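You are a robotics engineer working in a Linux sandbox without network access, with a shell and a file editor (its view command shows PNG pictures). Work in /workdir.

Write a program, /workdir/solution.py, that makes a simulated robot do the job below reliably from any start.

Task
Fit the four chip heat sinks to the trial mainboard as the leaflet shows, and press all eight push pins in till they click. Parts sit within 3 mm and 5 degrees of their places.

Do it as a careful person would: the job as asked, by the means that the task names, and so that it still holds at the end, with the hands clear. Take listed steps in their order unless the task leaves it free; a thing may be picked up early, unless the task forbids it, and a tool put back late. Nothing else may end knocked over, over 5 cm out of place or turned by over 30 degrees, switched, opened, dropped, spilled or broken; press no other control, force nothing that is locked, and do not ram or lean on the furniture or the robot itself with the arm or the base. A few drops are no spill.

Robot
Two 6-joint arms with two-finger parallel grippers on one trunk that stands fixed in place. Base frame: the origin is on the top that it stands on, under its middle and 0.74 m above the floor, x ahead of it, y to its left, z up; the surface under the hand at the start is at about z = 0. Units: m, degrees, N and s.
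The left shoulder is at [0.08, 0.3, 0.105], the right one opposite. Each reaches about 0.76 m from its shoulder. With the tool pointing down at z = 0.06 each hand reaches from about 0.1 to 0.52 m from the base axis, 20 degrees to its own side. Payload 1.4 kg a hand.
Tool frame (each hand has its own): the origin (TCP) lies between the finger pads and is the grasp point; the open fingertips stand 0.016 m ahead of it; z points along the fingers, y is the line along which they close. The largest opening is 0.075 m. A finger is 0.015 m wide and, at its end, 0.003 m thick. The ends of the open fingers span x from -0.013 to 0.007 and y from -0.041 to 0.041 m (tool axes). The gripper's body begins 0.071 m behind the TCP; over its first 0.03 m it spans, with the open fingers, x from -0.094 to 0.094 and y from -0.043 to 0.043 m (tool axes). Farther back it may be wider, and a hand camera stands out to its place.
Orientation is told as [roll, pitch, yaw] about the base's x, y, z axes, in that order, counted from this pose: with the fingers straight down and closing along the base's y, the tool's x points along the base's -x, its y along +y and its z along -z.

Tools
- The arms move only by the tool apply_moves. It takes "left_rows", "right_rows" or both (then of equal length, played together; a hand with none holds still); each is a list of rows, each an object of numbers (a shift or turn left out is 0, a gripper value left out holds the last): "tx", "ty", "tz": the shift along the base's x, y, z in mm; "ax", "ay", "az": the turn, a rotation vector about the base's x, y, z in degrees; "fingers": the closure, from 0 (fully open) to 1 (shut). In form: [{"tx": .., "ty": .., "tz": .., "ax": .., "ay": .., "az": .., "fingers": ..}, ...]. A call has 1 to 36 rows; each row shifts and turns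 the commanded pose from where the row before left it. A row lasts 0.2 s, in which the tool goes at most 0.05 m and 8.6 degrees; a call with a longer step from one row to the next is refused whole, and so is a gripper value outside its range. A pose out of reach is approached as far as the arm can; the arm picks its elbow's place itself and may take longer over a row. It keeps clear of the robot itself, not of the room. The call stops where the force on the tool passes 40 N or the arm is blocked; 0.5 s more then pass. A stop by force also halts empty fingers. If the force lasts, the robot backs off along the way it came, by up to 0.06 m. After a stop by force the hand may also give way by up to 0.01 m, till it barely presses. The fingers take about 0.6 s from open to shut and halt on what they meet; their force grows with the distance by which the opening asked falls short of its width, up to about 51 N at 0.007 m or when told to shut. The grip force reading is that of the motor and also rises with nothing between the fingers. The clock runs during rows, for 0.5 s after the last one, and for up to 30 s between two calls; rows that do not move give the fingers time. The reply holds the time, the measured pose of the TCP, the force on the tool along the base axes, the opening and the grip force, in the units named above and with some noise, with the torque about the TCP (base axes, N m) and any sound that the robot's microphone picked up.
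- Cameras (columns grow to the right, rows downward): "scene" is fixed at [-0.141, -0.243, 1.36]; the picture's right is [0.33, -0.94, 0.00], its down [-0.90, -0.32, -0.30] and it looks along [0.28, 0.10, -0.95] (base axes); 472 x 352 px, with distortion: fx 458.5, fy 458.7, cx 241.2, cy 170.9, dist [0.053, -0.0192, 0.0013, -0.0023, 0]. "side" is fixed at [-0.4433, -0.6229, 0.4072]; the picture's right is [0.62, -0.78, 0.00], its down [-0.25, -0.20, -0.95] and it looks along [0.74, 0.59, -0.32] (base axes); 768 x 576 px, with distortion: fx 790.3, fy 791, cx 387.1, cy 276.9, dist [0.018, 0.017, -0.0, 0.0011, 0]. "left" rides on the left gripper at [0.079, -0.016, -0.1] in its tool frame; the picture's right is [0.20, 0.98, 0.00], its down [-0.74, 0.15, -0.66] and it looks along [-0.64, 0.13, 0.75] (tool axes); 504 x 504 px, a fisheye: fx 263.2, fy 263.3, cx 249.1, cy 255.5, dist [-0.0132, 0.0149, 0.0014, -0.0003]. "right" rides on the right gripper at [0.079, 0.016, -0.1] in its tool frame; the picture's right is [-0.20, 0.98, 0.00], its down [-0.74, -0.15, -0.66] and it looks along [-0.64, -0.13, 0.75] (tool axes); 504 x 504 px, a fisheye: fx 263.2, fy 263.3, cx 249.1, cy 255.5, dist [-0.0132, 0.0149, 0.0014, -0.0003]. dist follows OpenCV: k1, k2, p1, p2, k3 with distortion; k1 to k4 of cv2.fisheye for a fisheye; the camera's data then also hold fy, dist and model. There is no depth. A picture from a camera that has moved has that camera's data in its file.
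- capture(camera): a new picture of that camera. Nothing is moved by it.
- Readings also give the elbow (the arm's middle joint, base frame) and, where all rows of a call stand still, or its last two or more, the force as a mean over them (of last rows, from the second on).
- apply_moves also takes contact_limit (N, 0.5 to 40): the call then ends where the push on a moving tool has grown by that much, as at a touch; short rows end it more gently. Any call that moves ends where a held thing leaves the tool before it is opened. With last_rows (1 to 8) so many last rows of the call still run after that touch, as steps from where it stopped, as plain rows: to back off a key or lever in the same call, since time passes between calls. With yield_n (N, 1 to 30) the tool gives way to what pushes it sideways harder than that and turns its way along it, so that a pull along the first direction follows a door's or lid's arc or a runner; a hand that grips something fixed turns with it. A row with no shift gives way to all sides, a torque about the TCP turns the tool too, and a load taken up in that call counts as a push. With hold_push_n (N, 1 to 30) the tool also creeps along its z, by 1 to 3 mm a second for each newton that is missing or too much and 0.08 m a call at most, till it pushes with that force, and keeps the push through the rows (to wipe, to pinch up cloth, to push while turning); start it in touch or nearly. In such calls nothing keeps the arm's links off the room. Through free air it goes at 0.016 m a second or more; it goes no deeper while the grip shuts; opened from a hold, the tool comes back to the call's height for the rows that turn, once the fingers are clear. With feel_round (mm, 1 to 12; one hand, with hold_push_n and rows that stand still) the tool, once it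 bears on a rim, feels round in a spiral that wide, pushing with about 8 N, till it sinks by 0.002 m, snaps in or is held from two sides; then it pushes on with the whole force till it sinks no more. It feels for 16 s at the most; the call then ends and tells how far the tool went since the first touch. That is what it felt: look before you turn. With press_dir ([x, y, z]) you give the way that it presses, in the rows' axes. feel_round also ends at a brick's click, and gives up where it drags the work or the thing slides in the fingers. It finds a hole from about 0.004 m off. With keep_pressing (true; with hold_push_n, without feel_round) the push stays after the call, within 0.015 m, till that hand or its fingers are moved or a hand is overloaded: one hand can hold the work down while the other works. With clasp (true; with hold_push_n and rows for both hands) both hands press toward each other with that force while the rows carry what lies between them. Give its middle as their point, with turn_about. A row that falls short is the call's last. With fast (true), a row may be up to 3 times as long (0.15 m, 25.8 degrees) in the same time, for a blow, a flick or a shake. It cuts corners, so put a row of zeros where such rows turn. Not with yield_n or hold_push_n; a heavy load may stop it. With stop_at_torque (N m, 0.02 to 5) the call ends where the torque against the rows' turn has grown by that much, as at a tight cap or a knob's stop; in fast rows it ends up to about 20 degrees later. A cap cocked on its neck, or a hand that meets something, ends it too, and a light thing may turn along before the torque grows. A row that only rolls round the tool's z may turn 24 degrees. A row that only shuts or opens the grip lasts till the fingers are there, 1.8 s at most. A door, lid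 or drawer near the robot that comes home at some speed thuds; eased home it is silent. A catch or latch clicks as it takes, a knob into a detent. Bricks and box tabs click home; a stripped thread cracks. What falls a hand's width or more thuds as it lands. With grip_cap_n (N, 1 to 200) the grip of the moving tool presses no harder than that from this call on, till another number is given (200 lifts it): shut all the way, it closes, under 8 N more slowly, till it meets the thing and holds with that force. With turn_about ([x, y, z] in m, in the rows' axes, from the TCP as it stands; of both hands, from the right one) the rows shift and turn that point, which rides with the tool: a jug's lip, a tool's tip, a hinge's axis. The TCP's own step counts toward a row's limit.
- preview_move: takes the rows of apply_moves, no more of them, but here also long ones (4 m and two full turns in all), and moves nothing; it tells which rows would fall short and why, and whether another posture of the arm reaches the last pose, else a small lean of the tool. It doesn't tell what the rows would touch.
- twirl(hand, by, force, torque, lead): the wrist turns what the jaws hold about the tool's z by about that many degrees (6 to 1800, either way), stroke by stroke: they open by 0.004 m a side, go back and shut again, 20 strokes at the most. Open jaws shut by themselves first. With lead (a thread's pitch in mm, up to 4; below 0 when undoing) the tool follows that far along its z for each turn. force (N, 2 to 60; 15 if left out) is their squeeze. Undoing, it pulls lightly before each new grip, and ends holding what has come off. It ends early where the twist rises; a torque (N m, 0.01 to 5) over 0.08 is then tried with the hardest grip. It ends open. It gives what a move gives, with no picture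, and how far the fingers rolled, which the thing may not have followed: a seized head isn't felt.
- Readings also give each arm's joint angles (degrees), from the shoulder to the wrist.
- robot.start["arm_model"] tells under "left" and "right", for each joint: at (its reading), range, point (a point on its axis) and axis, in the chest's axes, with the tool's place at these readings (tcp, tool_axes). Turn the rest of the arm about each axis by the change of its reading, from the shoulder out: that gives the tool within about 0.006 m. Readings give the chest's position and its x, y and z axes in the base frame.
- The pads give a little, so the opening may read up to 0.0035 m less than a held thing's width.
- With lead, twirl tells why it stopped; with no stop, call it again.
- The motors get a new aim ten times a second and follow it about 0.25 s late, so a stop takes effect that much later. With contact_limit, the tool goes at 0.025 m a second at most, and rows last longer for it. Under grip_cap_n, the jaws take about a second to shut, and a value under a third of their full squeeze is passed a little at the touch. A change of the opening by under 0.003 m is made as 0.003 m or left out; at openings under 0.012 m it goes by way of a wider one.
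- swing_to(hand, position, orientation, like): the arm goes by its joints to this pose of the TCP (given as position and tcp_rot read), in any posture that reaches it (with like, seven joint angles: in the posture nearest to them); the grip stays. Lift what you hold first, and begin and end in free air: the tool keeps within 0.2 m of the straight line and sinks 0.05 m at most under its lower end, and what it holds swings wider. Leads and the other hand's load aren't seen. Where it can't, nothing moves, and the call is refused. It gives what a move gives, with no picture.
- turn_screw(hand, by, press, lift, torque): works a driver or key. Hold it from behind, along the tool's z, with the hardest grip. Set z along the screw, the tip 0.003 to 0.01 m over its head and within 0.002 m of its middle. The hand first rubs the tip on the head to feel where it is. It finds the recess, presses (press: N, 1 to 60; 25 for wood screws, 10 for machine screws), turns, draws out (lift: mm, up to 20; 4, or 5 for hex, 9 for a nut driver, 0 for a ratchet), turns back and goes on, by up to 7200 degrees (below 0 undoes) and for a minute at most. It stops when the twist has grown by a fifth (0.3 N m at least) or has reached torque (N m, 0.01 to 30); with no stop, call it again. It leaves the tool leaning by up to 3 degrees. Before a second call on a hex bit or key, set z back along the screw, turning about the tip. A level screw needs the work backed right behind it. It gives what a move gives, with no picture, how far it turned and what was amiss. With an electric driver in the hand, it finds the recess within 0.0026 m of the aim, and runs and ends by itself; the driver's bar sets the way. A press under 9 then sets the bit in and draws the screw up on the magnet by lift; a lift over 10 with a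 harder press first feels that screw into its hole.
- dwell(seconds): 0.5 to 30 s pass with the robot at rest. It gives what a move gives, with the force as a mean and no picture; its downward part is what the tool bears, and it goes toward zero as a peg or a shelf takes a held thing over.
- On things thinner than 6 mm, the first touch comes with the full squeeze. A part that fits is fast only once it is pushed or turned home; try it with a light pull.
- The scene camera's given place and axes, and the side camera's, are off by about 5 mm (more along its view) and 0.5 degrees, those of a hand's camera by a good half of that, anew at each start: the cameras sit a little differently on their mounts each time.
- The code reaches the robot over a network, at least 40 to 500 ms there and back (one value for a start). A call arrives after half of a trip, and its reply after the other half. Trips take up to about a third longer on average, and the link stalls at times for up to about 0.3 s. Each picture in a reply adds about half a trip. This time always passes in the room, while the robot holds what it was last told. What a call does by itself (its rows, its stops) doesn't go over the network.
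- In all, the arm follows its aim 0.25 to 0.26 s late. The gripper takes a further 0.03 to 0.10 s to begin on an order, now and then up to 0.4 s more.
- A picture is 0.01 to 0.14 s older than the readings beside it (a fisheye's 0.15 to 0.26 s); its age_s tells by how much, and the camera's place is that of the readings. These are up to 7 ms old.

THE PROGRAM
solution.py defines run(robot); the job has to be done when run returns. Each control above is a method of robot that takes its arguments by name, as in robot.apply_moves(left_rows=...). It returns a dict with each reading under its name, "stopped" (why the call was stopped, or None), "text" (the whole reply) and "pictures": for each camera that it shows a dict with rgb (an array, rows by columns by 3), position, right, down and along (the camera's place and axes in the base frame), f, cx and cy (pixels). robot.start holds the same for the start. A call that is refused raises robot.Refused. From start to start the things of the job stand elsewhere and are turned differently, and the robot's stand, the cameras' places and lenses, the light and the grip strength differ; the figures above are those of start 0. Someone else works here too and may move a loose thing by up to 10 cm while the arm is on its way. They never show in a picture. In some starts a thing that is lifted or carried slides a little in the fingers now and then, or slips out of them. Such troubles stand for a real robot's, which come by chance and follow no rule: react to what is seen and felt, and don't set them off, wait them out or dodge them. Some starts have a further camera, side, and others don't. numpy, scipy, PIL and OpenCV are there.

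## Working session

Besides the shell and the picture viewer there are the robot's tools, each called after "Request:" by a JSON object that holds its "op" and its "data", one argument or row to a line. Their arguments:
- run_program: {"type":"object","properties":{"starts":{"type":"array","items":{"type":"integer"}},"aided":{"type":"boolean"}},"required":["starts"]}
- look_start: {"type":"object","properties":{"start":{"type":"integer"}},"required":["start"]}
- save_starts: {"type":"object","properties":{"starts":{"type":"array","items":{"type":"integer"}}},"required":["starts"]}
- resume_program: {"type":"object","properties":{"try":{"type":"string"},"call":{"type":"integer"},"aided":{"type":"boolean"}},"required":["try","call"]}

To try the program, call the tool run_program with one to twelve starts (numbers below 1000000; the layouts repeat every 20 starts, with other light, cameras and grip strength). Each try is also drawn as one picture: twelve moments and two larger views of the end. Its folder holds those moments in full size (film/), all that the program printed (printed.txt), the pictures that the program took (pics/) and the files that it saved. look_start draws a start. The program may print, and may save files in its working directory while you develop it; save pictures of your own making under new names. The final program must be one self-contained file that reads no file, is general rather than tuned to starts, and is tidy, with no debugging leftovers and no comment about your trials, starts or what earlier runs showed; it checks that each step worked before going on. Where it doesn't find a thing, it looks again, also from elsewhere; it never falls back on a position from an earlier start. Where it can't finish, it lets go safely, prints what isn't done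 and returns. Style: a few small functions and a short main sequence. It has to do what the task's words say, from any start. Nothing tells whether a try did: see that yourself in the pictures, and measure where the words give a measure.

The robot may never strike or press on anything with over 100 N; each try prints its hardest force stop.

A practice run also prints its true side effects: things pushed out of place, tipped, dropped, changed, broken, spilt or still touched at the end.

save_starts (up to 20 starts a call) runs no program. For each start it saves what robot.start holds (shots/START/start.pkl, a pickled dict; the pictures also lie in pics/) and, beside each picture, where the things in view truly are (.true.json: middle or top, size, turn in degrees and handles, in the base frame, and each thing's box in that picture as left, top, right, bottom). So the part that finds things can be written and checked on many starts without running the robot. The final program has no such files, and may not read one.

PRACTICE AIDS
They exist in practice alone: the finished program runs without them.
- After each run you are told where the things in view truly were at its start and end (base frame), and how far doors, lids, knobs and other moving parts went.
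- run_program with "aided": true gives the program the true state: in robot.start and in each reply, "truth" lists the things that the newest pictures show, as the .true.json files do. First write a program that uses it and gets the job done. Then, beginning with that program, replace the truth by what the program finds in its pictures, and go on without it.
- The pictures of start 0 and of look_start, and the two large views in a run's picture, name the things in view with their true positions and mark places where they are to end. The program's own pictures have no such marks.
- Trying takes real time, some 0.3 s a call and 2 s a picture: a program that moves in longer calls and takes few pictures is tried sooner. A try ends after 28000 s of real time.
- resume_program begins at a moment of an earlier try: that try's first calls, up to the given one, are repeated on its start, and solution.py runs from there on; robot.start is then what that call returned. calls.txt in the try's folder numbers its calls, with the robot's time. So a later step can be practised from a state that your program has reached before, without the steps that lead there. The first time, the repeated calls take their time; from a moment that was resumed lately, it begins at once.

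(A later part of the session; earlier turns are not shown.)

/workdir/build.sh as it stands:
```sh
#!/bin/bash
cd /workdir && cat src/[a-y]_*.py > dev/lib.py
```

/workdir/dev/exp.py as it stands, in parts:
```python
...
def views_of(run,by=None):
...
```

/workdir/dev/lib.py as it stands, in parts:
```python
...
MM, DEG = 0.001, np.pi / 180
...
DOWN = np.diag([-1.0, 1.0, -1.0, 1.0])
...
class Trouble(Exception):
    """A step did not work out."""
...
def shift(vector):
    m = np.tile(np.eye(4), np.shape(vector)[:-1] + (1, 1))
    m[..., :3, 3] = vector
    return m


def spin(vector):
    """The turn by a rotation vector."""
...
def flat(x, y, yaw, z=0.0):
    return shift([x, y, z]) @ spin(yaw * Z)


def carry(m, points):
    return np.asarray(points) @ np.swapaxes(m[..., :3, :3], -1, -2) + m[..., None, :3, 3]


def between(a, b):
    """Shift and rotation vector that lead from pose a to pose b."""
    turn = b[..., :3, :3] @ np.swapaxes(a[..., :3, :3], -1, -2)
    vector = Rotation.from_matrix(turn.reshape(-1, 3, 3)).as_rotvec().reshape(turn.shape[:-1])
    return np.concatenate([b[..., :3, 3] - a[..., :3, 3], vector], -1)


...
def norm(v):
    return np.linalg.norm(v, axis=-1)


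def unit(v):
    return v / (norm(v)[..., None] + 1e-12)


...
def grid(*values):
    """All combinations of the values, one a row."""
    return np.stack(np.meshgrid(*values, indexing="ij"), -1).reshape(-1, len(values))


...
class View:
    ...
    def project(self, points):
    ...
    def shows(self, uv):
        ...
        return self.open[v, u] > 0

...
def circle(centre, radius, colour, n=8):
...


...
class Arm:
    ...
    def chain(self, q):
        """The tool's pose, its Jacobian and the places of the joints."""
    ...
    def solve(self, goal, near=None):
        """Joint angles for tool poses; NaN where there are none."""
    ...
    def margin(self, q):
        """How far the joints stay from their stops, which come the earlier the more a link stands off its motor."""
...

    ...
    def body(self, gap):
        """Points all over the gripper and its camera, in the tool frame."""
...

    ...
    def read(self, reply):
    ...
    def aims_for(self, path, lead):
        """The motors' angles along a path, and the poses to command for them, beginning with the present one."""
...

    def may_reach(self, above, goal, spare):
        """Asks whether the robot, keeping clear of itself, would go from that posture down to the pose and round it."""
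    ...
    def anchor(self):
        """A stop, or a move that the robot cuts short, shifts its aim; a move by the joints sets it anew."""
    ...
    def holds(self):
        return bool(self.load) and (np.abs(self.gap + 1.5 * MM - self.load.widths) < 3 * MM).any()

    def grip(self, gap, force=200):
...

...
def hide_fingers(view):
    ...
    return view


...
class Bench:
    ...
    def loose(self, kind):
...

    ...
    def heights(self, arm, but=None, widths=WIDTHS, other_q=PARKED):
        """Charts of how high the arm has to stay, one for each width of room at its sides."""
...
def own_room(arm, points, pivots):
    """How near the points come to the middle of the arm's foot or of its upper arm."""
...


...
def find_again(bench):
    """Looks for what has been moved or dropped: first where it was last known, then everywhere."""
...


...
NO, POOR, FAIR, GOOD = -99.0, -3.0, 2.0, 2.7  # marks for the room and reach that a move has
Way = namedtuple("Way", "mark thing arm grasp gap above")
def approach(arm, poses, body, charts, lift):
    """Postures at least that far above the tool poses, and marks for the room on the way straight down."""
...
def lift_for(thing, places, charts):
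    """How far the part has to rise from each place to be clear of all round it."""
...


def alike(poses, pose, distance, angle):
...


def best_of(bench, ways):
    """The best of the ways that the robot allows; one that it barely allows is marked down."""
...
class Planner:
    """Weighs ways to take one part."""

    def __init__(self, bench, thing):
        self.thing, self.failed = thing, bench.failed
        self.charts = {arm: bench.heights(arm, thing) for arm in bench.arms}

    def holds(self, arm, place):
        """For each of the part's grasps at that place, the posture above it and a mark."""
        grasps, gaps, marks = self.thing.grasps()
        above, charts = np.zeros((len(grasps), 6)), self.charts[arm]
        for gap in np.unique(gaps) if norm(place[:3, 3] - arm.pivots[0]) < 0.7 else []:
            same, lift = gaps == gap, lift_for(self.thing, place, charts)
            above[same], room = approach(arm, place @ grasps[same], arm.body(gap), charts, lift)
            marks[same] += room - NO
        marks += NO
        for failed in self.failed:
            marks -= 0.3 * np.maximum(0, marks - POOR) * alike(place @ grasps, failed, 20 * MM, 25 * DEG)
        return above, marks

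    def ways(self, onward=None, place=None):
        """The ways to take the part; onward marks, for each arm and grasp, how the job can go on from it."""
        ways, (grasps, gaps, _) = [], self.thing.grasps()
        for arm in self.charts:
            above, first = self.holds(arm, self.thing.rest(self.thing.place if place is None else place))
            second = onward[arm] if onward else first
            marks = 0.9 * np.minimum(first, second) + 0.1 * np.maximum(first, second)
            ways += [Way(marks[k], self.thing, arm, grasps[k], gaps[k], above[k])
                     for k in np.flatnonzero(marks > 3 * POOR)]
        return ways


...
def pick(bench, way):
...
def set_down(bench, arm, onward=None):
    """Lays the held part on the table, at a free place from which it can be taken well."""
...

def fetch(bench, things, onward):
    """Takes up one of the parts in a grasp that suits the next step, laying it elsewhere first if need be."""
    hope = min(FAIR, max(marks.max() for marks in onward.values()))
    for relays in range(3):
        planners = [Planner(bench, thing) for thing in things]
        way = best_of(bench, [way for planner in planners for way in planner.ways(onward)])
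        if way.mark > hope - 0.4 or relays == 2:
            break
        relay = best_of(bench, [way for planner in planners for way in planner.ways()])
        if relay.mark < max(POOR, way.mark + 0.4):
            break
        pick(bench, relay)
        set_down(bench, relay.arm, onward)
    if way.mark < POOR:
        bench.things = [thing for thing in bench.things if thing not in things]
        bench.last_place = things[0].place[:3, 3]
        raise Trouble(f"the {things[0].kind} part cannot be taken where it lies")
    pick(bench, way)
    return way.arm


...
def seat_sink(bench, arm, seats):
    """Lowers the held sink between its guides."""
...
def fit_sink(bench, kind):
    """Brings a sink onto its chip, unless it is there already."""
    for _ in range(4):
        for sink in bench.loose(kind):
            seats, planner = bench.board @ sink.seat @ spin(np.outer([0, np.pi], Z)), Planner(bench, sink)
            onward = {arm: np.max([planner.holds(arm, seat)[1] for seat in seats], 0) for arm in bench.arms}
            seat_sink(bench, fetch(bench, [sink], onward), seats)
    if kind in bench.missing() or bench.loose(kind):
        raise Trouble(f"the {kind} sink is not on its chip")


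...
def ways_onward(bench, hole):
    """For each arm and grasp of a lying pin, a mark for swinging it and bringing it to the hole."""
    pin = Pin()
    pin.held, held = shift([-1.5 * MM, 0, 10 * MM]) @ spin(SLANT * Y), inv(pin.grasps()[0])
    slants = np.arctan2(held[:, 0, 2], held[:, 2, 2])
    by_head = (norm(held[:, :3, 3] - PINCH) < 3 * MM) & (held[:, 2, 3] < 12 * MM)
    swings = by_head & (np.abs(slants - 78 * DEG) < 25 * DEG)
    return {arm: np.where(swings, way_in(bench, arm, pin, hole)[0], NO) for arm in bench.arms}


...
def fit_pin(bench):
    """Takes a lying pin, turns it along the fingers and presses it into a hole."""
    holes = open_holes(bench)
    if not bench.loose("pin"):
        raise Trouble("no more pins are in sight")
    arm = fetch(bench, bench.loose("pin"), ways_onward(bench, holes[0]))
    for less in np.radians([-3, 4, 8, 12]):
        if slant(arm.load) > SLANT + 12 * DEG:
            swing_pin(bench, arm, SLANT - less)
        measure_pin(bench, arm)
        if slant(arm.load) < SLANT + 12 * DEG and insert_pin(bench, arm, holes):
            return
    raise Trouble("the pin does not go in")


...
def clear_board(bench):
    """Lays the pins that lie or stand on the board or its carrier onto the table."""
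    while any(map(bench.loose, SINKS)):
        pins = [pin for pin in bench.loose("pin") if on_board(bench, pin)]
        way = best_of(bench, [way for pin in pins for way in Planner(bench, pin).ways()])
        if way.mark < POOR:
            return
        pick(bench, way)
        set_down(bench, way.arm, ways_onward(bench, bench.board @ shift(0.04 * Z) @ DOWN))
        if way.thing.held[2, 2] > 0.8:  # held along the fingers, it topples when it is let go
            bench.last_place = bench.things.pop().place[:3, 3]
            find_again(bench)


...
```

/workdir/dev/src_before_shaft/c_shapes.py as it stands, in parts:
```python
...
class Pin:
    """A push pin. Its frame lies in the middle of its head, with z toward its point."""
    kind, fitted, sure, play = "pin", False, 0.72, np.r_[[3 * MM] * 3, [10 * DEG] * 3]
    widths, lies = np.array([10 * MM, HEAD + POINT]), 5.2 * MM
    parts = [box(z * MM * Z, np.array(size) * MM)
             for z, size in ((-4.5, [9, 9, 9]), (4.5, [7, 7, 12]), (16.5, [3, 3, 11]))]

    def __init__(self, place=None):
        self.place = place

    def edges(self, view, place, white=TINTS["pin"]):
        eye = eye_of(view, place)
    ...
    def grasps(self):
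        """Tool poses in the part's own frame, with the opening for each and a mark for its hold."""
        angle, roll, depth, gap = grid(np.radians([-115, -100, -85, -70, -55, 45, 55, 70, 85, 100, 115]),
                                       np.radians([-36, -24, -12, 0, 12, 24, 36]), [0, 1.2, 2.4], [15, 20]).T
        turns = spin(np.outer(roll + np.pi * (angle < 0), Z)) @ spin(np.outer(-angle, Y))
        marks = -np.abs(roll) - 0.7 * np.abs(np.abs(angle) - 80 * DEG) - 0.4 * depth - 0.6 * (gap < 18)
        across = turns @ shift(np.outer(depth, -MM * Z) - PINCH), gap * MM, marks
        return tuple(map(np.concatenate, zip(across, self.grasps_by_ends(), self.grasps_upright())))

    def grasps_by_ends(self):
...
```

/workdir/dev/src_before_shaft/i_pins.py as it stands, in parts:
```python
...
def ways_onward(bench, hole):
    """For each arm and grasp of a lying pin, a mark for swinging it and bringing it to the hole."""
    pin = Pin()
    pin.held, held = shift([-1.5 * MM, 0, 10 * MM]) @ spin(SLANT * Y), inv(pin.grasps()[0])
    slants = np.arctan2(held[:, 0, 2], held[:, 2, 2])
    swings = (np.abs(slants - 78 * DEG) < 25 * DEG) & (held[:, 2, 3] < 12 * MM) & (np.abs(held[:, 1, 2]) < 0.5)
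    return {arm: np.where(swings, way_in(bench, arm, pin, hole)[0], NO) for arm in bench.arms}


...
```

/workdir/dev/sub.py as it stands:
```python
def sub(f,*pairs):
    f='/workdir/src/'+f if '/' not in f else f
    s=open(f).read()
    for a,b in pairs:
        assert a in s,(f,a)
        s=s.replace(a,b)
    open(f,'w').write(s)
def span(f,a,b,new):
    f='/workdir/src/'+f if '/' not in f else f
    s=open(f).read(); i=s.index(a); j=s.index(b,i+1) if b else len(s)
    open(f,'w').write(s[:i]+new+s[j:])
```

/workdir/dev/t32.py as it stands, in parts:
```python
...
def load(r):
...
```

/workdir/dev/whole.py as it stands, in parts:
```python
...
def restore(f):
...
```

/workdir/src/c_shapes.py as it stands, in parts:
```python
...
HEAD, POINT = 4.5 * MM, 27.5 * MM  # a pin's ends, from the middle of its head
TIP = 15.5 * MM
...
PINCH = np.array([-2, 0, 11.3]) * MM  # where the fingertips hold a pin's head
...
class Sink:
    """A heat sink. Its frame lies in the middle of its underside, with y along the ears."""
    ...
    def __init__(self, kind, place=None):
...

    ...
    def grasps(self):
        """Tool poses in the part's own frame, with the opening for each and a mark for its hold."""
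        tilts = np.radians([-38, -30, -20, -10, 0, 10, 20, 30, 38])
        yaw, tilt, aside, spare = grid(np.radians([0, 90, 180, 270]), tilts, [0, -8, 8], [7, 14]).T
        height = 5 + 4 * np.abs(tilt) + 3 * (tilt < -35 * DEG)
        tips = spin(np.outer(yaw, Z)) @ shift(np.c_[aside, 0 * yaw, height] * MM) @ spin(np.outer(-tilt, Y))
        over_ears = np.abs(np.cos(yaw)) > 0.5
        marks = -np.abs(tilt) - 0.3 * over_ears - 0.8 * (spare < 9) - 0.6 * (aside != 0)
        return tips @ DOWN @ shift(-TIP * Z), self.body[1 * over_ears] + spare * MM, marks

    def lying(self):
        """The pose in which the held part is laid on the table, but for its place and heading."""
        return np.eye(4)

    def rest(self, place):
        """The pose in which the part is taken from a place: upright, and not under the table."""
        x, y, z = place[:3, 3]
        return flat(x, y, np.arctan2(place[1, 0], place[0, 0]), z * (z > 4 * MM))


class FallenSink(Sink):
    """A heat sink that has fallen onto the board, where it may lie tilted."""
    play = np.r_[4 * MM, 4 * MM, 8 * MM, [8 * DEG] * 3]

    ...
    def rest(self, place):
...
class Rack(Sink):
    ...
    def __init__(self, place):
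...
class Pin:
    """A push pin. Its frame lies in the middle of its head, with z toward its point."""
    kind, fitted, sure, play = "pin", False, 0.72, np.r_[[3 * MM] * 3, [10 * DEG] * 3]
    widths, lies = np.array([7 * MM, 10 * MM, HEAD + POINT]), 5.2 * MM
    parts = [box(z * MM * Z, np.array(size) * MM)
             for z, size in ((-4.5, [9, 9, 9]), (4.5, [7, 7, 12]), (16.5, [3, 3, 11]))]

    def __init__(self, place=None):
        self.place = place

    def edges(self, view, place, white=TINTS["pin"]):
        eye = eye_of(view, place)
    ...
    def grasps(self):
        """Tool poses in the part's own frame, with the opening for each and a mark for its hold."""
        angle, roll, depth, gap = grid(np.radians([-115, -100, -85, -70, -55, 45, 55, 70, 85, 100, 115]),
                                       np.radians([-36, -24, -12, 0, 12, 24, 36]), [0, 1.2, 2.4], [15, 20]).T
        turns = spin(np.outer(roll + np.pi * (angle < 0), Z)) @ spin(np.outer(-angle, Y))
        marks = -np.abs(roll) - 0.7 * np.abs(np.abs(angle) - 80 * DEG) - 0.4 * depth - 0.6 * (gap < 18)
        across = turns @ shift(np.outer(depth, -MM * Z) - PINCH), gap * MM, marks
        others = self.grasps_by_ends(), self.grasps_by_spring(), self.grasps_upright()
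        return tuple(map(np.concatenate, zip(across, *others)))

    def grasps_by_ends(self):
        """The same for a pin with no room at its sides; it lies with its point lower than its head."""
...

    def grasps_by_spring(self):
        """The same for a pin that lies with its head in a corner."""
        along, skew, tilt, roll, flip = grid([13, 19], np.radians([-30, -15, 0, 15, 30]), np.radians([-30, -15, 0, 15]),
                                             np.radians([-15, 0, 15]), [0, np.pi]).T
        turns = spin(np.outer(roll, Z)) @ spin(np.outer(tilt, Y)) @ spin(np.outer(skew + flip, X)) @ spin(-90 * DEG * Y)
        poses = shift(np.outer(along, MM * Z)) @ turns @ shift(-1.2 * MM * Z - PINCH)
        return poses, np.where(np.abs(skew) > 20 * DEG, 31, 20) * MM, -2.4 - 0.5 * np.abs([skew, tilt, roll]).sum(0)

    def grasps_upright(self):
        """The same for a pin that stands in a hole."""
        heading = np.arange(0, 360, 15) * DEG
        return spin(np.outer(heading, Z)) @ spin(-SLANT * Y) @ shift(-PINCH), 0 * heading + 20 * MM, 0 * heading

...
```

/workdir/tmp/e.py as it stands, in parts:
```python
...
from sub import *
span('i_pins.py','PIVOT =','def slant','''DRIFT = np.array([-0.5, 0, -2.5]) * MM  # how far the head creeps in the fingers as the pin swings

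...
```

```bash
cd /workdir && cat > dev/t77.py <<'EOF'
import sys; sys.path+=['/workdir/dev','/workdir']
from whole import *
b=restore('runs/087_start124/ck_436.gz'); t=b.loose('silver')[0]
print(t.place, [a.pivots.round(3) for a in b.arms][0], b.arms[0].base, b.arms[0].limits/DEG)
yaw=np.arctan2(t.place[1,0],t.place[0,0]); t.place=flat(0.13-0.0048,0.313-0.0035,yaw+DEG)
pl=Planner(b,t)
G=grid([0, 90, 180, 270], [-38, -30, -20, -10, 0, 10, 20, 30, 38], [0, -8, 8], [7, 14])
for a in b.arms:
    ab,mk=pl.holds(a,t.rest(t.place))
    for k in np.argsort(-mk)[:14]:
        if mk[k]>NO/2:
            goal=t.place@t.grasps()[0][k]; q=a.solve(goal[None]); 
            print(a.hand,G[k],round(mk[k],1),q[0]/DEG,own_room(a,carry(goal[None],a.body(0.05)),a.chain(q)[2])/MM)
    q=a.solve(t.place@t.grasps()[0]); print(a.hand,'reachable',(a.margin(q)>DEG).sum(), G[a.margin(q)>DEG][::6] if a.hand=='right' else '')
EOF
python dev/t77.py; ls runs/086_start124/pics | tail -12
```

```text
[[-0.98 -0.19 -0.01  0.14]
 [ 0.19 -0.98 -0.    0.23]
 [-0.01 -0.    1.   -0.  ]
 [ 0.    0.    0.    1.  ]] [[0.06 0.3  0.06]
 [0.08 0.3  0.1 ]
 [0.19 0.3  0.34]
 [0.44 0.3  0.35]
 [0.48 0.3  0.28]
 [0.44 0.3  0.24]] [[ 1.   -0.   -0.01  0.01]
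 [-0.    1.   -0.01 -0.  ]
 [ 0.01  0.01  1.   -0.01]
 [ 0.    0.    0.    1.  ]] [[-148.  -88.    2.  -88.    2. -118.]
 [ 173.  118.  175.   88.  178.  118.]]
left [270 -38   0  14] 0.8 [-62.87   4.8  144.26  68.16  79.8   13.57] [32.06]
left [270 -38   8  14] 0.3 [-63.6    6.37 142.51  68.45  80.24  12.98] [34.33]
left [270 -38   0   7] 0.1 [-62.87   4.8  144.26  68.16  79.8   13.57] [32.06]
left [270 -38   8   7] -0.3 [-63.6    6.37 142.51  68.45  80.24  12.98] [34.33]
left [270 -30   8   7] -0.3 [-61.89  -3.14 145.8   66.58  81.29  15.69] [33.89]
left [270 -30   0   7] -0.6 [-61.    -4.94 147.39  66.67  80.85  16.48] [32.42]
left [270 -30   8  14] -1.4 [-61.89  -3.14 145.8   66.58  81.29  15.69] [33.89]
left [270 -30   0  14] -2.3 [-61.    -4.94 147.39  66.67  80.85  16.48] [32.42]
left reachable 120 
right reachable 6 [[270  38   0   7]]
595_left.json
595_left.png
616_left.json
616_left.png
619_left.json
619_left.png
625_left.json
625_left.png
629_left.json
629_left.png
633_left.json
633_left.png
```

```bash
cd /workdir && cat > dev/footexp.py <<'EOF'
from whole import *
GG=grid([0, 90, 180, 270], [-38, -30, -20, 0, 20, 30, 38], [-1,0,1], [-15,0,15], [-20,0,20])
def wide(self):
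    yaw,tilt,aside,roll,skew=GG.T*np.array([DEG,DEG,1,DEG,DEG])[:,None]
    over=np.abs(np.cos(yaw))>0.5; w=self.body[1*over]; l=self.body[1*~over]
    gap=np.minimum(0.075,w+10*MM+8*MM*(skew!=0)).round(3)
    height=(5+4*np.abs(tilt)+3*(tilt<-35*DEG))*MM+np.abs(np.sin(roll))*(gap/2-0.01)
    tips=spin(np.outer(yaw,Z))@shift(np.c_[aside*(l/2-12*MM),0*yaw,height])@spin(np.outer(skew,Z))@spin(np.outer(roll,X))@spin(np.outer(-tilt,Y))
    return tips@DOWN@shift(-TIP*Z),gap,-np.abs(tilt)-np.abs(roll)-np.abs(skew)-0.3*np.abs(aside)
def setup(robot=None):
    b=restore('/workdir/runs/087_start124/ck_436.gz'); t=b.loose('silver')[0]
    yaw=np.arctan2(t.place[1,0],t.place[0,0]); t.place=flat(0.13-0.0048,0.313-0.0035,yaw+DEG)
    if robot:
        b.robot=robot
        for a in b.arms: a.robot=robot; a.read(robot.start); a.aim=a.told; a.aim_known=False; a.anchor()
    return b,t
def go(robot):
    b,t=setup(robot); Sink.grasps=wide; pl=Planner(b,t); G,gaps,_=t.grasps(); a=b.arms[0]; f=open('exp.txt','w')
    ab,mk=pl.holds(a,t.rest(t.place)); a.grip(0.046)
    for k in np.argsort(-mk)[:70]:
        if mk[k]>NO/2:
            goal=t.place@G[k]; q=a.solve(goal[None]); room=own_room(a,carry(goal[None],a.body(gaps[k])),a.chain(q)[2])[0]
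            r=[s for s in (1.5,5.5) if a.may_reach(ab[k],goal,s*MM)]
            print(GG[k],round(mk[k],1),(q[0]/DEG).round(),round(room/MM),r,file=f)
if __name__=='__main__':
    b,t=setup(); Sink.grasps=wide; pl=Planner(b,t); print([(pl.holds(a,t.rest(t.place))[1]>POOR).sum() for a in b.arms])
EOF
PYTHONPATH=dev python dev/footexp.py; cat > solution.py <<'EOF'
import sys; sys.path.insert(0,'/workdir/dev')
import footexp
def run(robot): footexp.go(robot)
EOF
```

```text
Traceback (most recent call last):
  File "/workdir/dev/footexp.py", line 1, in <module>
    from whole import *
  File "/workdir/dev/whole.py", line 2, in <module>
    from exp import *
  File "/workdir/dev/exp.py", line 2, in <module>
    from lib import *; from tap import *
    ^^^^^^^^^^^^^^^^^
  File "/workdir/dev/lib.py", line 9, in <module>
    import cv2
ModuleNotFoundError: No module named 'cv2'
```

Request:
{"op": "resume_program", "data": {
  "try": "086_start124",
  "call": 597,
  "aided": true
}}

```text
start 124: the program ran to its end; ended at 1150 s after 87 calls; force stops 0; side effects: none; picture: runs/089_start124/film.png
truly, at the start (base frame, m): chip heat sink middle [0.288, 0.386, 0.013], turned 11.0 degrees; chip heat sink middle [0.459, 0.434, 0.009], turned 40.0 degrees; chip heat sink middle [0.121, 0.43, 0.012], turned 137.0 degrees; chip heat sink middle [0.145, 0.236, 0.008], turned -101.0 degrees; push pin middle [0.299, -0.193, 0.005], turned -110.0 degrees; push pin middle [0.359, -0.085, 0.004], turned -16.0 degrees; push pin middle [0.118, -0.095, 0.004], turned -105.0 degrees; push pin middle [0.292, 0.012, 0.01], turned -97.0 degrees; push pin middle [0.432, 0.038, 0.004], turned -136.0 degrees; push pin middle [0.129, 0.103, 0.004], turned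 -31.0 degrees; push pin middle [0.099, 0.019, 0.004], turned -144.0 degrees; push pin middle [0.145, 0.033, 0.004], turned 53.0 degrees; carton middle [0.43, -0.355, 0.045], turned 0.0 degrees; trial mainboard leaflet middle [0.563, 0.06, 0.133], turned -91.0 degrees; carton middle [0.43, 0.675, 0.045], turned 0.0 degrees; carton middle [0.557, -0.45, 0.51], turned -90.0 degrees
truly, at the end (base frame, m): chip heat sink middle [0.35, 0.208, 0.026], turned -90.0 degrees; chip heat sink middle [0.352, 0.09, 0.022], turned -90.0 degrees; chip heat sink middle [0.268, 0.214, 0.025], turned 90.0 degrees; chip heat sink middle [0.13, 0.313, 0.008], turned -100.0 degrees; push pin middle [0.359, -0.085, 0.004], turned -16.0 degrees; push pin middle [0.118, -0.095, 0.004], turned -105.0 degrees; push pin middle [0.195, -0.038, 0.004], turned 123.0 degrees; push pin middle [0.432, 0.038, 0.004], turned -136.0 degrees; push pin middle [0.129, 0.103, 0.004], turned -31.0 degrees; push pin middle [0.099, 0.019, 0.004], turned -144.0 degrees; push pin middle [0.145, 0.033, 0.004], turned 53.0 degrees; carton middle [0.43, 0.675, 0.045], turned 0.0 degrees; carton middle [0.43, -0.355, 0.045], turned 0.0 degrees
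```

```bash
cd /workdir && cat runs/089_start124/exp.txt
```

```text
[270 -30   1  15   0] 1.5 [-53.   3. 141.  70.  88.  31.] 46 []
[270 -20   1  15   0] 1.4 [-47.  -7. 144.  69.  91.  36.] 42 []
[270 -30   0  15 -20] 1.2 [-35.   2. 142.  70.  90.  28.] 41 [1.5, 5.5]
[270 -30   1  15 -20] 1.1 [-39.   5. 139.  70.  92.  26.] 44 []
[270 -20   1  15 -20] 1.1 [-34.  -6. 142.  68.  94.  29.] 44 [1.5]
[270 -20   0  15 -20] 1.1 [-30.  -9. 145.  69.  92.  33.] 39 []
[270 -38   1   0   0] 1.0 [-64.   8. 141.  69.  81.  12.] 40 []
[270 -20   1   0   0] 0.9 [-60. -14. 148.  66.  83.  19.] 38 []
[270 -30   1   0   0] 0.9 [-63.  -1. 144.  67.  82.  15.] 39 []
[180 -20   0 -15 -20] 0.9 [  2.  -9. 144.  70.  87. -32.] 31 []
[270 -38   0   0   0] 0.8 [-63.   5. 144.  68.  80.  14.] 35 []
[180 -30   0 -15 -20] 0.8 [  7.   2. 141.  71.  89. -27.] 33 []
[270 -20   0   0 -20] 0.7 [-44. -15. 148.  66.  85.  15.] 36 []
[270   0   1   0 -20] 0.7 [-40. -38. 153.  66.  90.  20.] 31 []
[180 -20   1 -15 -20] 0.7 [  2.  -8. 143.  70.  87. -31.] 33 []
[180 -30   1 -15 -20] 0.7 [  7.   3. 140.  71.  89. -27.] 35 []
[270 -30   0   0 -20] 0.7 [-46.  -2. 145.  67.  83.  12.] 35 []
[270 -38   0   0 -20] 0.6 [-47.   8. 141.  69.  82.  10.] 34 []
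[180 -20   0  15  20] 0.6 [  4.  -9. 144.  69.  99.  18.] 26 []
[270   0   1  15 -20] 0.6 [-20. -27. 149.  68. 101.  41.] 30 []
[180 -20   1  15  20] 0.4 [  4.  -8. 143.  69.  99.  18.] 28 []
[270 -38   1   0 -20] 0.4 [-50.  10. 138.  70.  84.   8.] 31 []
[180 -20  -1 -15 -20] 0.4 [  2. -10. 145.  70.  87. -32.] 30 []
[180 -30  -1 -15 -20] 0.4 [  7.   1. 142.  71.  89. -27.] 31 []
[270 -20   1   0 -20] 0.4 [-47. -11. 146.  65.  86.  12.] 31 []
[270 -38  -1   0 -20] 0.3 [-44.   5. 144.  68.  80.  12.] 38 []
[270 -30   1   0 -20] 0.3 [-49.   1. 142.  67.  85.   9.] 30 []
[270 -30   1  15  20] 0.2 [-67.   1. 143.  70.  85.  36.] 26 []
[180 -20  -1  15  20] 0.2 [  4. -11. 145.  69.  99.  18.] 24 []
[270 -30   0   0   0] 0.2 [-61.  -5. 147.  67.  81.  16.] 35 []
[180 -30   0  15  20] -1.2 [  0.   2. 140.  70.  97.  16.] 29 []
[180 -30   1  15  20] -1.3 [  1.   3. 139.  70.  97.  16.] 31 [1.5]
[270 -30  -1   0 -20] -1.4 [-43.  -5. 148.  67.  81.  15.] 37 []
[270 -38   0  15   0] -1.5 [-54.   8. 141.  71.  85.  29.] 43 []
[270 -38   1  15   0] -1.6 [-56.  11. 138.  72.  87.  28.] 46 []
[180 -30  -1  15  20] -1.6 [  0.   1. 141.  70.  97.  16.] 27 []
[270 -38   0  15 -20] -1.9 [-39.  10. 139.  72.  88.  26.] 40 []
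[270 -38   1  15 -20] -2.0 [-42.  13. 136.  73.  90.  23.] 43 []
[180 -38   0 -15 -20] -2.2 [ 11.  10. 138.  73.  91. -25.] 33 []
[180 -38   1 -15 -20] -2.4 [ 11.  11. 137.  73.  91. -25.] 35 []
[180 -38  -1 -15 -20] -2.6 [ 11.   9. 139.  73.  91. -25.] 32 []
[270 -38   1  15  20] -2.9 [-71.   8. 141.  71.  83.  32.] 25 []
```

```bash
cd /workdir && cat >> dev/footexp.py <<'EOF'
def why(robot):
    b,t=setup(robot); Sink.grasps=wide; pl=Planner(b,t); G,gaps,_=t.grasps(); a=b.arms[0]; f=open('exp.txt','w')
    ab,mk=pl.holds(a,t.rest(t.place)); a.grip(0.046)
    for k in np.argsort(-mk)[:12]:
        goal=t.place@G[k]
        q=a.solve(shift(np.outer([30,20,10,5,0,-3],MM*Z))@goal,ab[k])
        poses=a.aims_for(np.vstack([np.linspace(a.q,ab[k],12)[1:],q]),a.lead.mean(0))[1]
        r=robot.preview_move(left_rows=list(map(row_of,between(poses[:-1],poses[1:]))))
        print(GG[k],a.chain(ab[k])[0][2,3].round(3),r['text'][:600].replace('\n',' | '),file=f)
EOF
sed -i 's/footexp.go/footexp.why/' solution.py
```

```text
(no output)
```

Request:
{"op": "resume_program", "data": {
  "try": "086_start124",
  "call": 597,
  "aided": true
}}

```text
start 124: the program ran to its end; ended at 1123 s after 15 calls; force stops 0; side effects: none; picture: runs/090_start124/film.png
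truly, at the start (base frame, m): chip heat sink middle [0.288, 0.386, 0.013], turned 11.0 degrees; chip heat sink middle [0.459, 0.434, 0.009], turned 40.0 degrees; chip heat sink middle [0.121, 0.43, 0.012], turned 137.0 degrees; chip heat sink middle [0.145, 0.236, 0.008], turned -101.0 degrees; push pin middle [0.299, -0.193, 0.005], turned -110.0 degrees; push pin middle [0.359, -0.085, 0.004], turned -16.0 degrees; push pin middle [0.118, -0.095, 0.004], turned -105.0 degrees; push pin middle [0.292, 0.012, 0.01], turned -97.0 degrees; push pin middle [0.432, 0.038, 0.004], turned -136.0 degrees; push pin middle [0.129, 0.103, 0.004], turned -31.0 degrees; push pin middle [0.099, 0.019, 0.004], turned -144.0 degrees; push pin middle [0.145, 0.033, 0.004], turned 53.0 degrees; carton middle [0.43, -0.355, 0.045], turned 0.0 degrees; trial mainboard leaflet middle [0.563, 0.06, 0.133], turned -91.0 degrees; carton middle [0.43, 0.675, 0.045], turned 0.0 degrees; carton middle [0.557, -0.45, 0.51], turned -90.0 degrees
truly, at the end (base frame, m): chip heat sink middle [0.35, 0.208, 0.026], turned -90.0 degrees; chip heat sink middle [0.352, 0.09, 0.022], turned -90.0 degrees; chip heat sink middle [0.268, 0.214, 0.025], turned 90.0 degrees; chip heat sink middle [0.13, 0.313, 0.008], turned -100.0 degrees; push pin middle [0.359, -0.085, 0.004], turned -16.0 degrees; push pin middle [0.118, -0.095, 0.004], turned -105.0 degrees; push pin middle [0.195, -0.038, 0.004], turned 123.0 degrees; push pin middle [0.432, 0.038, 0.004], turned -136.0 degrees; push pin middle [0.129, 0.103, 0.004], turned -31.0 degrees; push pin middle [0.099, 0.019, 0.004], turned -144.0 degrees; push pin middle [0.145, 0.033, 0.004], turned 53.0 degrees; carton middle [0.43, 0.675,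 0.045], turned 0.0 degrees; carton middle [0.43, -0.355, 0.045], turned 0.0 degrees
```

```bash
cd /workdir && cat runs/090_start124/exp.txt
```

```text
[270 -30   1  15   0] 0.053 left hand would fall short: row 11 (row 11: the arm would meet the robot's body; short by 0.023 m and 4.0 degrees; no clear posture reaches the last pose from here; it does with the tool turned by [1.0, 14.0, -6.0] degrees about the base axes)
[270 -20   1  15   0] 0.054 left hand would fall short: row 11 (row 11: the arm would meet the robot's body; short by 0.013 m and 2.0 degrees; no clear posture reaches the last pose from here; it does with the tool turned by [-9.0, 12.0, 0.0] degrees about the base axes)
[270 -30   0  15 -20] 0.054 every row is in reach
[270 -30   1  15 -20] 0.054 left hand would fall short: row 11 (row 11: the arm would meet the robot's body; short by 0.005 m and 1.0 degrees; another posture of the arm reaches the last pose)
[270 -20   1  15 -20] 0.055 every row is in reach
[270 -20   0  15 -20] 0.055 left hand would fall short: row 11 (row 11: the arm would meet the robot's body; short by 0.007 m and 1.0 degrees; another posture of the arm reaches the last pose)
[270 -38   1   0   0] 0.053 left hand would fall short: row 10, 11 (row 10: the arm would meet the robot's body; short by 0.019 m and 4.0 degrees; no clear posture reaches the last pose from here)
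[270 -20   1   0   0] 0.051 left hand would fall short: row 10, 11, 14, 15, 16, 17 (row 10: the arm would meet the robot's body; short by 0.011 m and 1.0 degrees; no clear posture reaches the last pose from here)
[270 -30   1   0   0] 0.051 left hand would fall short: row 10, 11 (row 10: the arm would meet the robot's body; short by 0.015 m and 2.0 degrees; no clear posture reaches the last pose from here)
[180 -20   0 -15 -20] 0.058 left hand would fall short: row 11, 12, 13, 14, 15, 16, 17 (row 11: the arm would meet the robot's body; short by 0.008 m and 3.0 degrees; no clear posture reaches the last pose from here; it does with the tool turned by [-12.0, 8.0, 5.0] degrees about the base axes)
[270 -38   0   0   0] 0.053 left hand would fall short: row 10, 11 (row 10: the arm would meet the robot's body; short by 0.028 m and 5.0 degrees; no clear posture reaches the last pose from here)
[180 -30   0 -15 -20] 0.057 left hand would fall short: row 13, 14, 15, 16, 17 (row 13: the arm would meet the robot's body; short by 0.007 m and 0.0 degrees; no clear posture reaches the last pose from here; it does with the tool turned by [-10.0, 8.0, 7.0] degrees about the base axes)
```

```bash
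cd /workdir && cp -r src dev/src_v3 && python - <<'EOF'
import sys; sys.path.insert(0,'dev')
from sub import *
sub('c_shapes.py',
('widths, lies = np.array([7 * MM, 10 * MM, HEAD + POINT]), 5.2 * MM','widths, lies = np.array([10 * MM, HEAD + POINT]), 5.2 * MM'),
('''        others = self.grasps_by_ends(), self.grasps_by_spring(), self.grasps_upright()
        return tuple(map(np.concatenate, zip(across, *others)))
''','''        return tuple(map(np.concatenate, zip(across, self.grasps_by_ends(), self.grasps_upright())))
'''),
('''        return tips @ DOWN @ shift(-TIP * Z), self.body[1 * over_ears] + spare * MM, marks
''','''        return tips @ DOWN @ shift(-TIP * Z), self.body[1 * over_ears] + spare * MM, marks

    def makeshift_grasps(self):
        """The same, leaning or askew: good enough for taking the part out of a corner."""
        yaw, tilt, lean, skew, aside, spare = grid(np.radians([0, 90, 180, 270]), np.linspace(-36, 36, 7) * DEG,
                                                   np.linspace(-16, 16, 5) * DEG, np.linspace(-30, 30, 5) * DEG,
                                                   [-0.25, 0, 0.25], [12 * MM, 22 * MM]).T
        over_ears = np.abs(np.cos(yaw)) > 0.5
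        gaps = np.minimum(self.body[1 * over_ears] + spare, 0.075)
        height = (2 + 8 * np.abs(tilt)) * MM + np.abs(lean) * gaps / 2
        tips = spin(np.outer(yaw, Z)) @ shift(np.c_[aside * self.body[1 - over_ears], 0 * yaw, height])
        tips = tips @ spin(np.outer(skew, Z)) @ spin(np.outer(lean, X)) @ spin(np.outer(-tilt, Y))
        marks = -[0.5, 2, 1.5, 1] @ np.abs([tilt, lean, skew, aside])
        return tips @ DOWN @ shift(-TIP * Z), gaps, marks + NO * (height + np.abs(lean) * gaps / 2 > self.body[2] + 5 * MM)
'''.replace('-[0.5, 2, 1.5, 1] @','[-0.5, -2, -1.5, -1] @')))
span('c_shapes.py','    def grasps_by_spring','    def grasps_upright','')
sub('c_shapes.py',
('''    def lying(self):
        """The pose in which the held part is laid on the table, but for its place and heading."""
        x, y, z''','''    def makeshift_grasps(self):
        """The same, askew or by the spring: good enough for taking the part out of a corner."""
        tilt, lean, skew, flip, along, gaps = grid(np.linspace(-36, 36, 7) * DEG, np.linspace(-24, 24, 5) * DEG,
                                                   np.linspace(-40, 40, 5) * DEG, [0, np.pi],
                                                   np.array([0, 6, 13, 19]) * MM, np.array([16, 23, 31]) * MM).T
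        turns = spin(np.outer(lean, Z)) @ spin(np.outer(tilt, Y)) @ spin(np.outer(skew + flip, X)) @ spin(-90 * DEG * Y)
        poses = shift(np.outer(along, Z)) @ turns @ shift(-1.2 * MM * Z - PINCH)
        return poses, gaps, [-0.5, -1, -1] @ np.abs([tilt, lean, skew])

    def lying(self):
        """The pose in which the held part is laid on the table, but for its place and heading."""
        x, y, z'''))
sub('i_pins.py',
('''    by_head = (norm(held[:, :3, 3] - PINCH) < 3 * MM) & (held[:, 2, 3] < 12 * MM)
    swings = by_head & (np.abs(slants - 78 * DEG) < 25 * DEG)
''','''    swings = (np.abs(slants - 78 * DEG) < 25 * DEG) & (held[:, 2, 3] < 12 * MM) & (np.abs(held[:, 1, 2]) < 0.5)
'''),
('''    if not bench.loose("pin"):
        raise Trouble("no more pins are in sight")
    arm = fetch(bench, bench.loose("pin"), ways_onward(bench, holes[0]))
''','''    arm = fetch(bench, "pin", ways_onward(bench, holes[0]))
'''))
sub('d_arm.py',
('return bool(self.load) and (np.abs(self.gap + 1.5 * MM - self.load.widths) < 3 * MM).any()','return bool(self.load) and self.gap > 1.5 * MM'))
sub('h_handle.py',
('''    def __init__(self, bench, thing):
        self.thing, self.failed = thing, bench.failed
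        self.charts = {arm: bench.heights(arm, thing) for arm in bench.arms}
''','''    def __init__(self, bench, thing, makeshift=False):
        self.thing, self.failed = thing, bench.failed
        self.grasps, self.gaps, self.marks = thing.makeshift_grasps() if makeshift else thing.grasps()
        self.charts = {arm: bench.heights(arm, None if makeshift else thing) for arm in bench.arms}
'''),
('''        grasps, gaps, marks = self.thing.grasps()
        above, charts = np.zeros((len(grasps), 6)), self.charts[arm]
        for gap in np.unique(gaps) if norm(place[:3, 3] - arm.pivots[0]) < 0.7 else []:
            same, lift = gaps == gap, lift_for(self.thing, place, charts)
            above[same], room = approach(arm, place @ grasps[same], arm.body(gap), charts, lift)
            marks[same] += room - NO
        marks += NO
        for failed in self.failed:
            marks -= 0.3 * np.maximum(0, marks - POOR) * alike(place @ grasps, failed, 20 * MM, 25 * DEG)
''','''        poses, charts = place @ self.grasps, self.charts[arm]
        above, marks = np.zeros((len(poses), 6)), self.marks + NO
        for gap in np.unique(self.gaps) if norm(place[:3, 3] - arm.pivots[0]) < 0.7 else []:
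            same, lift = self.gaps == gap, lift_for(self.thing, place, charts)
            above[same], room = approach(arm, poses[same], arm.body(gap), charts, lift)
            marks[same] += room - NO
        for failed in self.failed:
            marks -= 0.3 * np.maximum(0, marks - POOR) * alike(poses, failed, 20 * MM, 25 * DEG)
'''),
('''        ways, (grasps, gaps, _) = [], self.thing.grasps()
''','''        ways = []
'''),
('Way(marks[k], self.thing, arm, grasps[k], gaps[k], above[k])','Way(marks[k], self.thing, arm, self.grasps[k], self.gaps[k], above[k])'),
('seat_sink(bench, fetch(bench, [sink], onward), seats)','seat_sink(bench, fetch(bench, kind, onward), seats)'))
span('h_handle.py','def fetch','\n\n# ---','''def find_laid(bench):
    """Looks for the part that was last laid down, when it may have toppled or turned."""
    bench.last_place = bench.things.pop().place[:3, 3]
    find_again(bench)


def pull_out(bench, things):
    """Takes one of the parts out of its corner and lays it in the open."""
    way = best_of(bench, [way for thing in things for way in Planner(bench, thing, makeshift=True).ways()])
    if way.mark < POOR:
        bench.things = [thing for thing in bench.things if thing not in things]
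        bench.last_place = things[0].place[:3, 3]
        raise Trouble(f"the {things[0].kind} part cannot be taken where it lies")
    pick(bench, way)
    set_down(bench, way.arm)
    find_laid(bench)


def fetch(bench, kind, onward):
    """Takes up a part of that kind in a grasp that suits the next step, laying it elsewhere first if need be."""
    hope = min(FAIR, max(marks.max() for marks in onward.values()))
    for relays in range(3):
        planners = [Planner(bench, thing) for thing in bench.loose(kind)]
        way = best_of(bench, [way for planner in planners for way in planner.ways(onward)])
        if way.mark > hope - 0.4 or relays == 2 or not planners:
            break
        relay = best_of(bench, [way for planner in planners for way in planner.ways()])
        if relay.mark >= max(POOR, way.mark + 0.4):
            pick(bench, relay)
            set_down(bench, relay.arm, onward)
        elif way.mark < POOR:
            pull_out(bench, bench.loose(kind))
        else:
            break
    if way.mark < POOR:
        raise Trouble(f"no {kind} part is in sight that can be taken as it is needed")
    pick(bench, way)
    if np.abs(way.arm.gap + 1.5 * MM - way.thing.widths).min() > 3 * MM:
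        raise Trouble(f"the {kind} part sits askew in the fingers")
    return way.arm
''')
sub('j_main.py',
('''            bench.last_place = bench.things.pop().place[:3, 3]
            find_again(bench)
''','''            find_laid(bench)
'''))
EOF
./build.sh; sed -n '/^def fetch/,/^def measure_sink/p' src/h_handle.py | tail -12; awk 'length>120 && !/LOG/' dev/lib.py
```

```text
            break
    if way.mark < POOR:
        raise Trouble(f"no {kind} part is in sight that can be taken as it is needed")
    pick(bench, way)
    if np.abs(way.arm.gap + 1.5 * MM - way.thing.widths).min() > 3 * MM:
        raise Trouble(f"the {kind} part sits askew in the fingers")
    return way.arm


# ---------------------------------------------------------------- sinks

def measure_sink(arm):
        return tips @ DOWN @ shift(-TIP * Z), gaps, marks + NO * (height + np.abs(lean) * gaps / 2 > self.body[2] + 5 * MM)
```

```bash
cd /workdir && python - <<'EOF'
import sys; sys.path.insert(0,'dev')
from sub import *
span('c_shapes.py','''        over_ears = np.abs(np.cos(yaw)) > 0.5
        gaps''','''
    def lying''','''        width, length = np.abs([np.cos(yaw), np.sin(yaw)]).T.round() @ self.body[[[1, 0], [0, 1]]].T
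'''.replace("np.abs([np.cos(yaw), np.sin(yaw)]).T.round() @ self.body[[[1, 0], [0, 1]]].T","np.where(np.abs(np.cos(yaw)) > 0.5, self.body[1::-1, None], self.body[:2, None])")+'''        gaps = np.minimum(width + spare, 0.075)
        rise = np.abs(lean) * (gaps / 2 + 3 * MM)  # for the lower fingertip to stay off the table
        tips = spin(np.outer(yaw, Z)) @ shift(np.c_[aside * length, 0 * yaw, rise + (0.5 + 7 * np.abs(tilt)) * MM])
        tips = tips @ spin(np.outer(skew, Z)) @ spin(np.outer(lean, X)) @ spin(np.outer(-tilt, Y))
        hold = self.body[2] - rise - np.abs(lean) * width / 2  # how far the upper one comes down the side
        marks = [-0.5, -2, -1.5, -1] @ np.abs([tilt, lean, skew, aside]) + np.minimum(0, hold / MM - 6)
        return tips @ DOWN @ shift(-TIP * Z), gaps, marks
''')
sub('c_shapes.py',('np.linspace(-16, 16, 5) * DEG','np.linspace(-14, 14, 5) * DEG'))
EOF
./build.sh; sed -n '/def makeshift_grasps/,/def lying/p' src/c_shapes.py | head -18
cat > dev/t78.py <<'EOF'
import sys; sys.path+=['/workdir/dev','/workdir']
from footexp import *
cv2.setNumThreads(1)
b,t=setup(); t0=time.time(); pl=Planner(b,t,True); ws=pl.ways(); print(time.time()-t0,len(ws),np.sort([w.mark for w in ws])[::-1][:100:5])
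GS=grid([0,90,180,270],np.linspace(-36,36,7),np.linspace(-14,14,5),np.linspace(-30,30,5),[-1,0,1],[12,22])
mk=pl.holds(b.arms[0],t.rest(t.place))[1]
for k in np.argsort(-mk)[:12]: print(GS[k],round(mk[k],2),round(pl.marks[k],2))
bad=sum((pickle.load(open(f'/tmp/{n}{k}.pkl','rb'))[1] for n in ('bad','bads') for k in (0,1)),[]); last=None
GP=grid(np.linspace(-36,36,7),np.linspace(-24,24,5),np.linspace(-40,40,5),[0,180],[0,6,13,19],[16,23,31])
for n,(c,i,p,m) in enumerate(bad):
    if m>=POOR: continue
    if c!=last: b=restore(c); last=c
    t=b.things[i]; old=t.place; t.place=p
    pl=Planner(b,t,True); best=[]
    for a in b.arms:
        ab,mk=pl.holds(a,t.rest(p)); k=mk.argmax(); best.append((round(mk[k],1),(mk>POOR).sum(),(GP if t.kind=='pin' else GS)[k]))
    print(n,t.kind,(p[:2,3]/MM).round(),round(m,1),*max(best,key=lambda x:x[0]),flush=True)
    t.place=old
EOF
time python dev/t78.py
```

```text
    def makeshift_grasps(self):
        """The same, leaning or askew: good enough for taking the part out of a corner."""
        yaw, tilt, lean, skew, aside, spare = grid(np.radians([0, 90, 180, 270]), np.linspace(-36, 36, 7) * DEG,
                                                   np.linspace(-14, 14, 5) * DEG, np.linspace(-30, 30, 5) * DEG,
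                                                   [-0.25, 0, 0.25], [12 * MM, 22 * MM]).T
        width, length = np.where(np.abs(np.cos(yaw)) > 0.5, self.body[1::-1, None], self.body[:2, None])
        gaps = np.minimum(width + spare, 0.075)
        rise = np.abs(lean) * (gaps / 2 + 3 * MM)  # for the lower fingertip to stay off the table
        tips = spin(np.outer(yaw, Z)) @ shift(np.c_[aside * length, 0 * yaw, rise + (0.5 + 7 * np.abs(tilt)) * MM])
        tips = tips @ spin(np.outer(skew, Z)) @ spin(np.outer(lean, X)) @ spin(np.outer(-tilt, Y))
        hold = self.body[2] - rise - np.abs(lean) * width / 2  # how far the upper one comes down the side
        marks = [-0.5, -2, -1.5, -1] @ np.abs([tilt, lean, skew, aside]) + np.minimum(0, hold / MM - 6)
        return tips @ DOWN @ shift(-TIP * Z), gaps, marks

    def lying(self):
    def makeshift_grasps(self):
        """The same, askew or by the spring: good enough for taking the part out of a corner."""
        tilt, lean, skew, flip, along, gaps = grid(np.linspace(-36, 36, 7) * DEG, np.linspace(-24, 24, 5) * DEG,
2.035012722015381 101 [ 1.28  0.82  0.49  0.16 -0.18 -0.31 -0.57 -0.9  -1.23 -1.84 -2.15 -2.56 -4.07 -5.3  -6.25 -6.78 -6.93 -7.15 -7.51 -8.47]
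[270. -24.   7.   0.   1.  22.] 1.28 -0.7
[270. -24.   7.   0.   1.  12.] 1.07 -0.7
[270. -36.   7.   0.   1.  12.] 1.03 -0.81
[270. -36.   7.   0.   0.  12.] 1.0 -0.56
[270. -36.   7.   0.   1.  22.] 0.85 -0.81
[270. -36.   7.   0.   0.  22.] 0.82 -0.56
[270. -36.   0.   0.   1.  12.] 0.77 -0.56
[270. -36.   7. -15.   0.  22.] 0.7 -0.95
[270. -36.   7. -15.   1.  22.] 0.7 -1.2
[270. -24.   7. -15.   1.  22.] 0.68 -1.1
[270. -12.   7. -15.   1.  22.] 0.49 -0.99
[270. -36.   7. -15.   1.  12.] 0.34 -1.2
0 pin [ 573. -187.] -4.4 -0.9 68 [-12.   0. -40.   0.   6.  23.]
3 pin [66.  6.] -99 -1.6 11 [-24.   0.  20. 180.  19.  16.]
4 pin [66. 30.] -99 0.9 31 [  0.   0. -40. 180.  19.  31.]
5 pin [56. 16.] -99 -99.0 0 [ 0.  0.  0.  0.  0. 16.]
6 pin [634.  55.] -4.0 -2.1 3 [ 36.  24.  40. 180.   0.  16.]
8 pin [613. 126.] -99 -99.0 0 [ 0.  0.  0.  0.  0. 16.]
9 pin [ 477. -149.] -99 -0.3 11 [-24.  12. -20. 180.  13.  23.]
10 pin [ 396. -145.] -3.8 1.9 79 [  0.   0. -40. 180.   6.  31.]
12 pin [ 109. -347.] -3.0 0.6 23 [  0.   0.  20. 180.  13.  31.]
14 pin [ 511. -422.] -3.5 2.5 92 [-12.   0.   0. 180.  13.  16.]
15 pin [ 532. -258.] -99 -99.0 0 [ 0.  0.  0.  0.  0. 16.]
17 pin [514.  37.] -99 -99.0 0 [ 0.  0.  0.  0.  0. 16.]
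18 pin [ 291. -267.] -99 -0.0 29 [ 12.   0. -20.   0.  19.  31.]
20 pin [62. -9.] -99 -99.0 0 [ 0.  0.  0.  0.  0. 16.]
21 pin [55. 41.] -99 -2.5 2 [  0. -24. -20.   0.  19.  16.]
22 pin [ 96. 114.] -3.4 1.9 35 [ 12.   0. -40.   0.   6.  31.]
23 pin [447. -96.] -3.9 -99.0 0 [ 0.  0.  0.  0.  0. 16.]
24 pin [ 42. -44.] -99 -99.0 0 [ 0.  0.  0.  0.  0. 16.]
25 pin [ 56. -39.] -99 -99.0 0 [ 0.  0.  0.  0.  0. 16.]
26 pin [ 62. -11.] -99 -99.0 0 [ 0.  0.  0.  0.  0. 16.]
28 pin [ 505. -188.] -4.1 1.1 107 [-24.   0.   0.   0.  19.  23.]
30 pin [ 55. -50.] -4.4 1.2 38 [-12.   0.  20. 180.   6.  23.]
31 pin [ 48. -62.] -5.3 3.0 45 [  0.   0.  20. 180.  13.  31.]
32 pin [ 513. -463.] -99 3.2 66 [-12.   0.   0. 180.  19.  31.]
34 pin [ 37. -60.] -6.3 -3.4 0 [  0. -24. -20. 180.   6.  23.]
35 pin [65. 41.] -99 -99.0 0 [ 0.  0.  0.  0.  0. 16.]
36 pin [81. 24.] -99 -99.0 0 [ 0.  0.  0.  0.  0. 16.]
39 silver [ 98. -23.] -99 -99.0 0 [ 0.  0.  0.  0.  0. 12.]
40 gold [580. 141.] -99 2.1 80 [270.  24.  14.   0.   1.  12.]
41 blue [92. 18.] -99 -99.0 0 [ 0.  0.  0.  0.  0. 12.]
42 gold [25. 94.] -99 -99.0 0 [ 0.  0.  0.  0.  0. 12.]
43 gold [67. 38.] -99 -99.0 0 [ 0.  0.  0.  0.  0. 12.]
44 black [467. 334.] -99 2.8 129 [180.   0.   7.   0.  -1.  22.]
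real	1m11.584s
user	1m11.203s
sys	0m0.385s
```

```bash
cd /workdir && cat > dev/t79.py <<'EOF'
import sys; sys.path+=['/workdir/dev','/workdir']
from whole import *
vs=[v for v in views_of('runs/087_start124','survey close_views')][:70]
sc=[]
for v in vs:
    uv=v.project(np.array([[0,0,0],[0,0,0.05],[0,0,0.12]])); hide_fingers(v)
    sc.append(v.shows(uv).sum()/ (0.1+norm(v.place[:2,3])))
ims=[]
for k in np.argsort(sc)[::-1][:4]:
    v=vs[k]; im=cv2.resize(cv2.imread(v.name),None,fx=3,fy=3,interpolation=cv2.INTER_CUBIC)
    side=unit(np.cross(Z,v.place[:3,3]))
    for z in np.arange(0,0.2,0.02):
        for r,c in ((0.02,(0,255,0)),(0.035,(0,255,255)),(0.05,(0,0,255))):
            for s in (1,-1): cv2.circle(im,(3*v.project(s*r*side+z*Z)+1).astype(int).tolist(),2,c,-1)
    u,w=(3*v.project(0.06*Z)).astype(int); im=cv2.copyMakeBorder(im,300,300,300,300,0); ims.append(im[w:w+600,u:u+600]); print(v.place[:3,3])
cv2.imwrite('/tmp/m.png',np.vstack([np.hstack(ims[:2]),np.hstack(ims[2:])]))
EOF
python dev/t79.py
```

```text
[0.14 0.21 0.2 ]
[0.24 0.29 0.23]
[0.4  0.   0.22]
[0.19 0.14 0.21]
```

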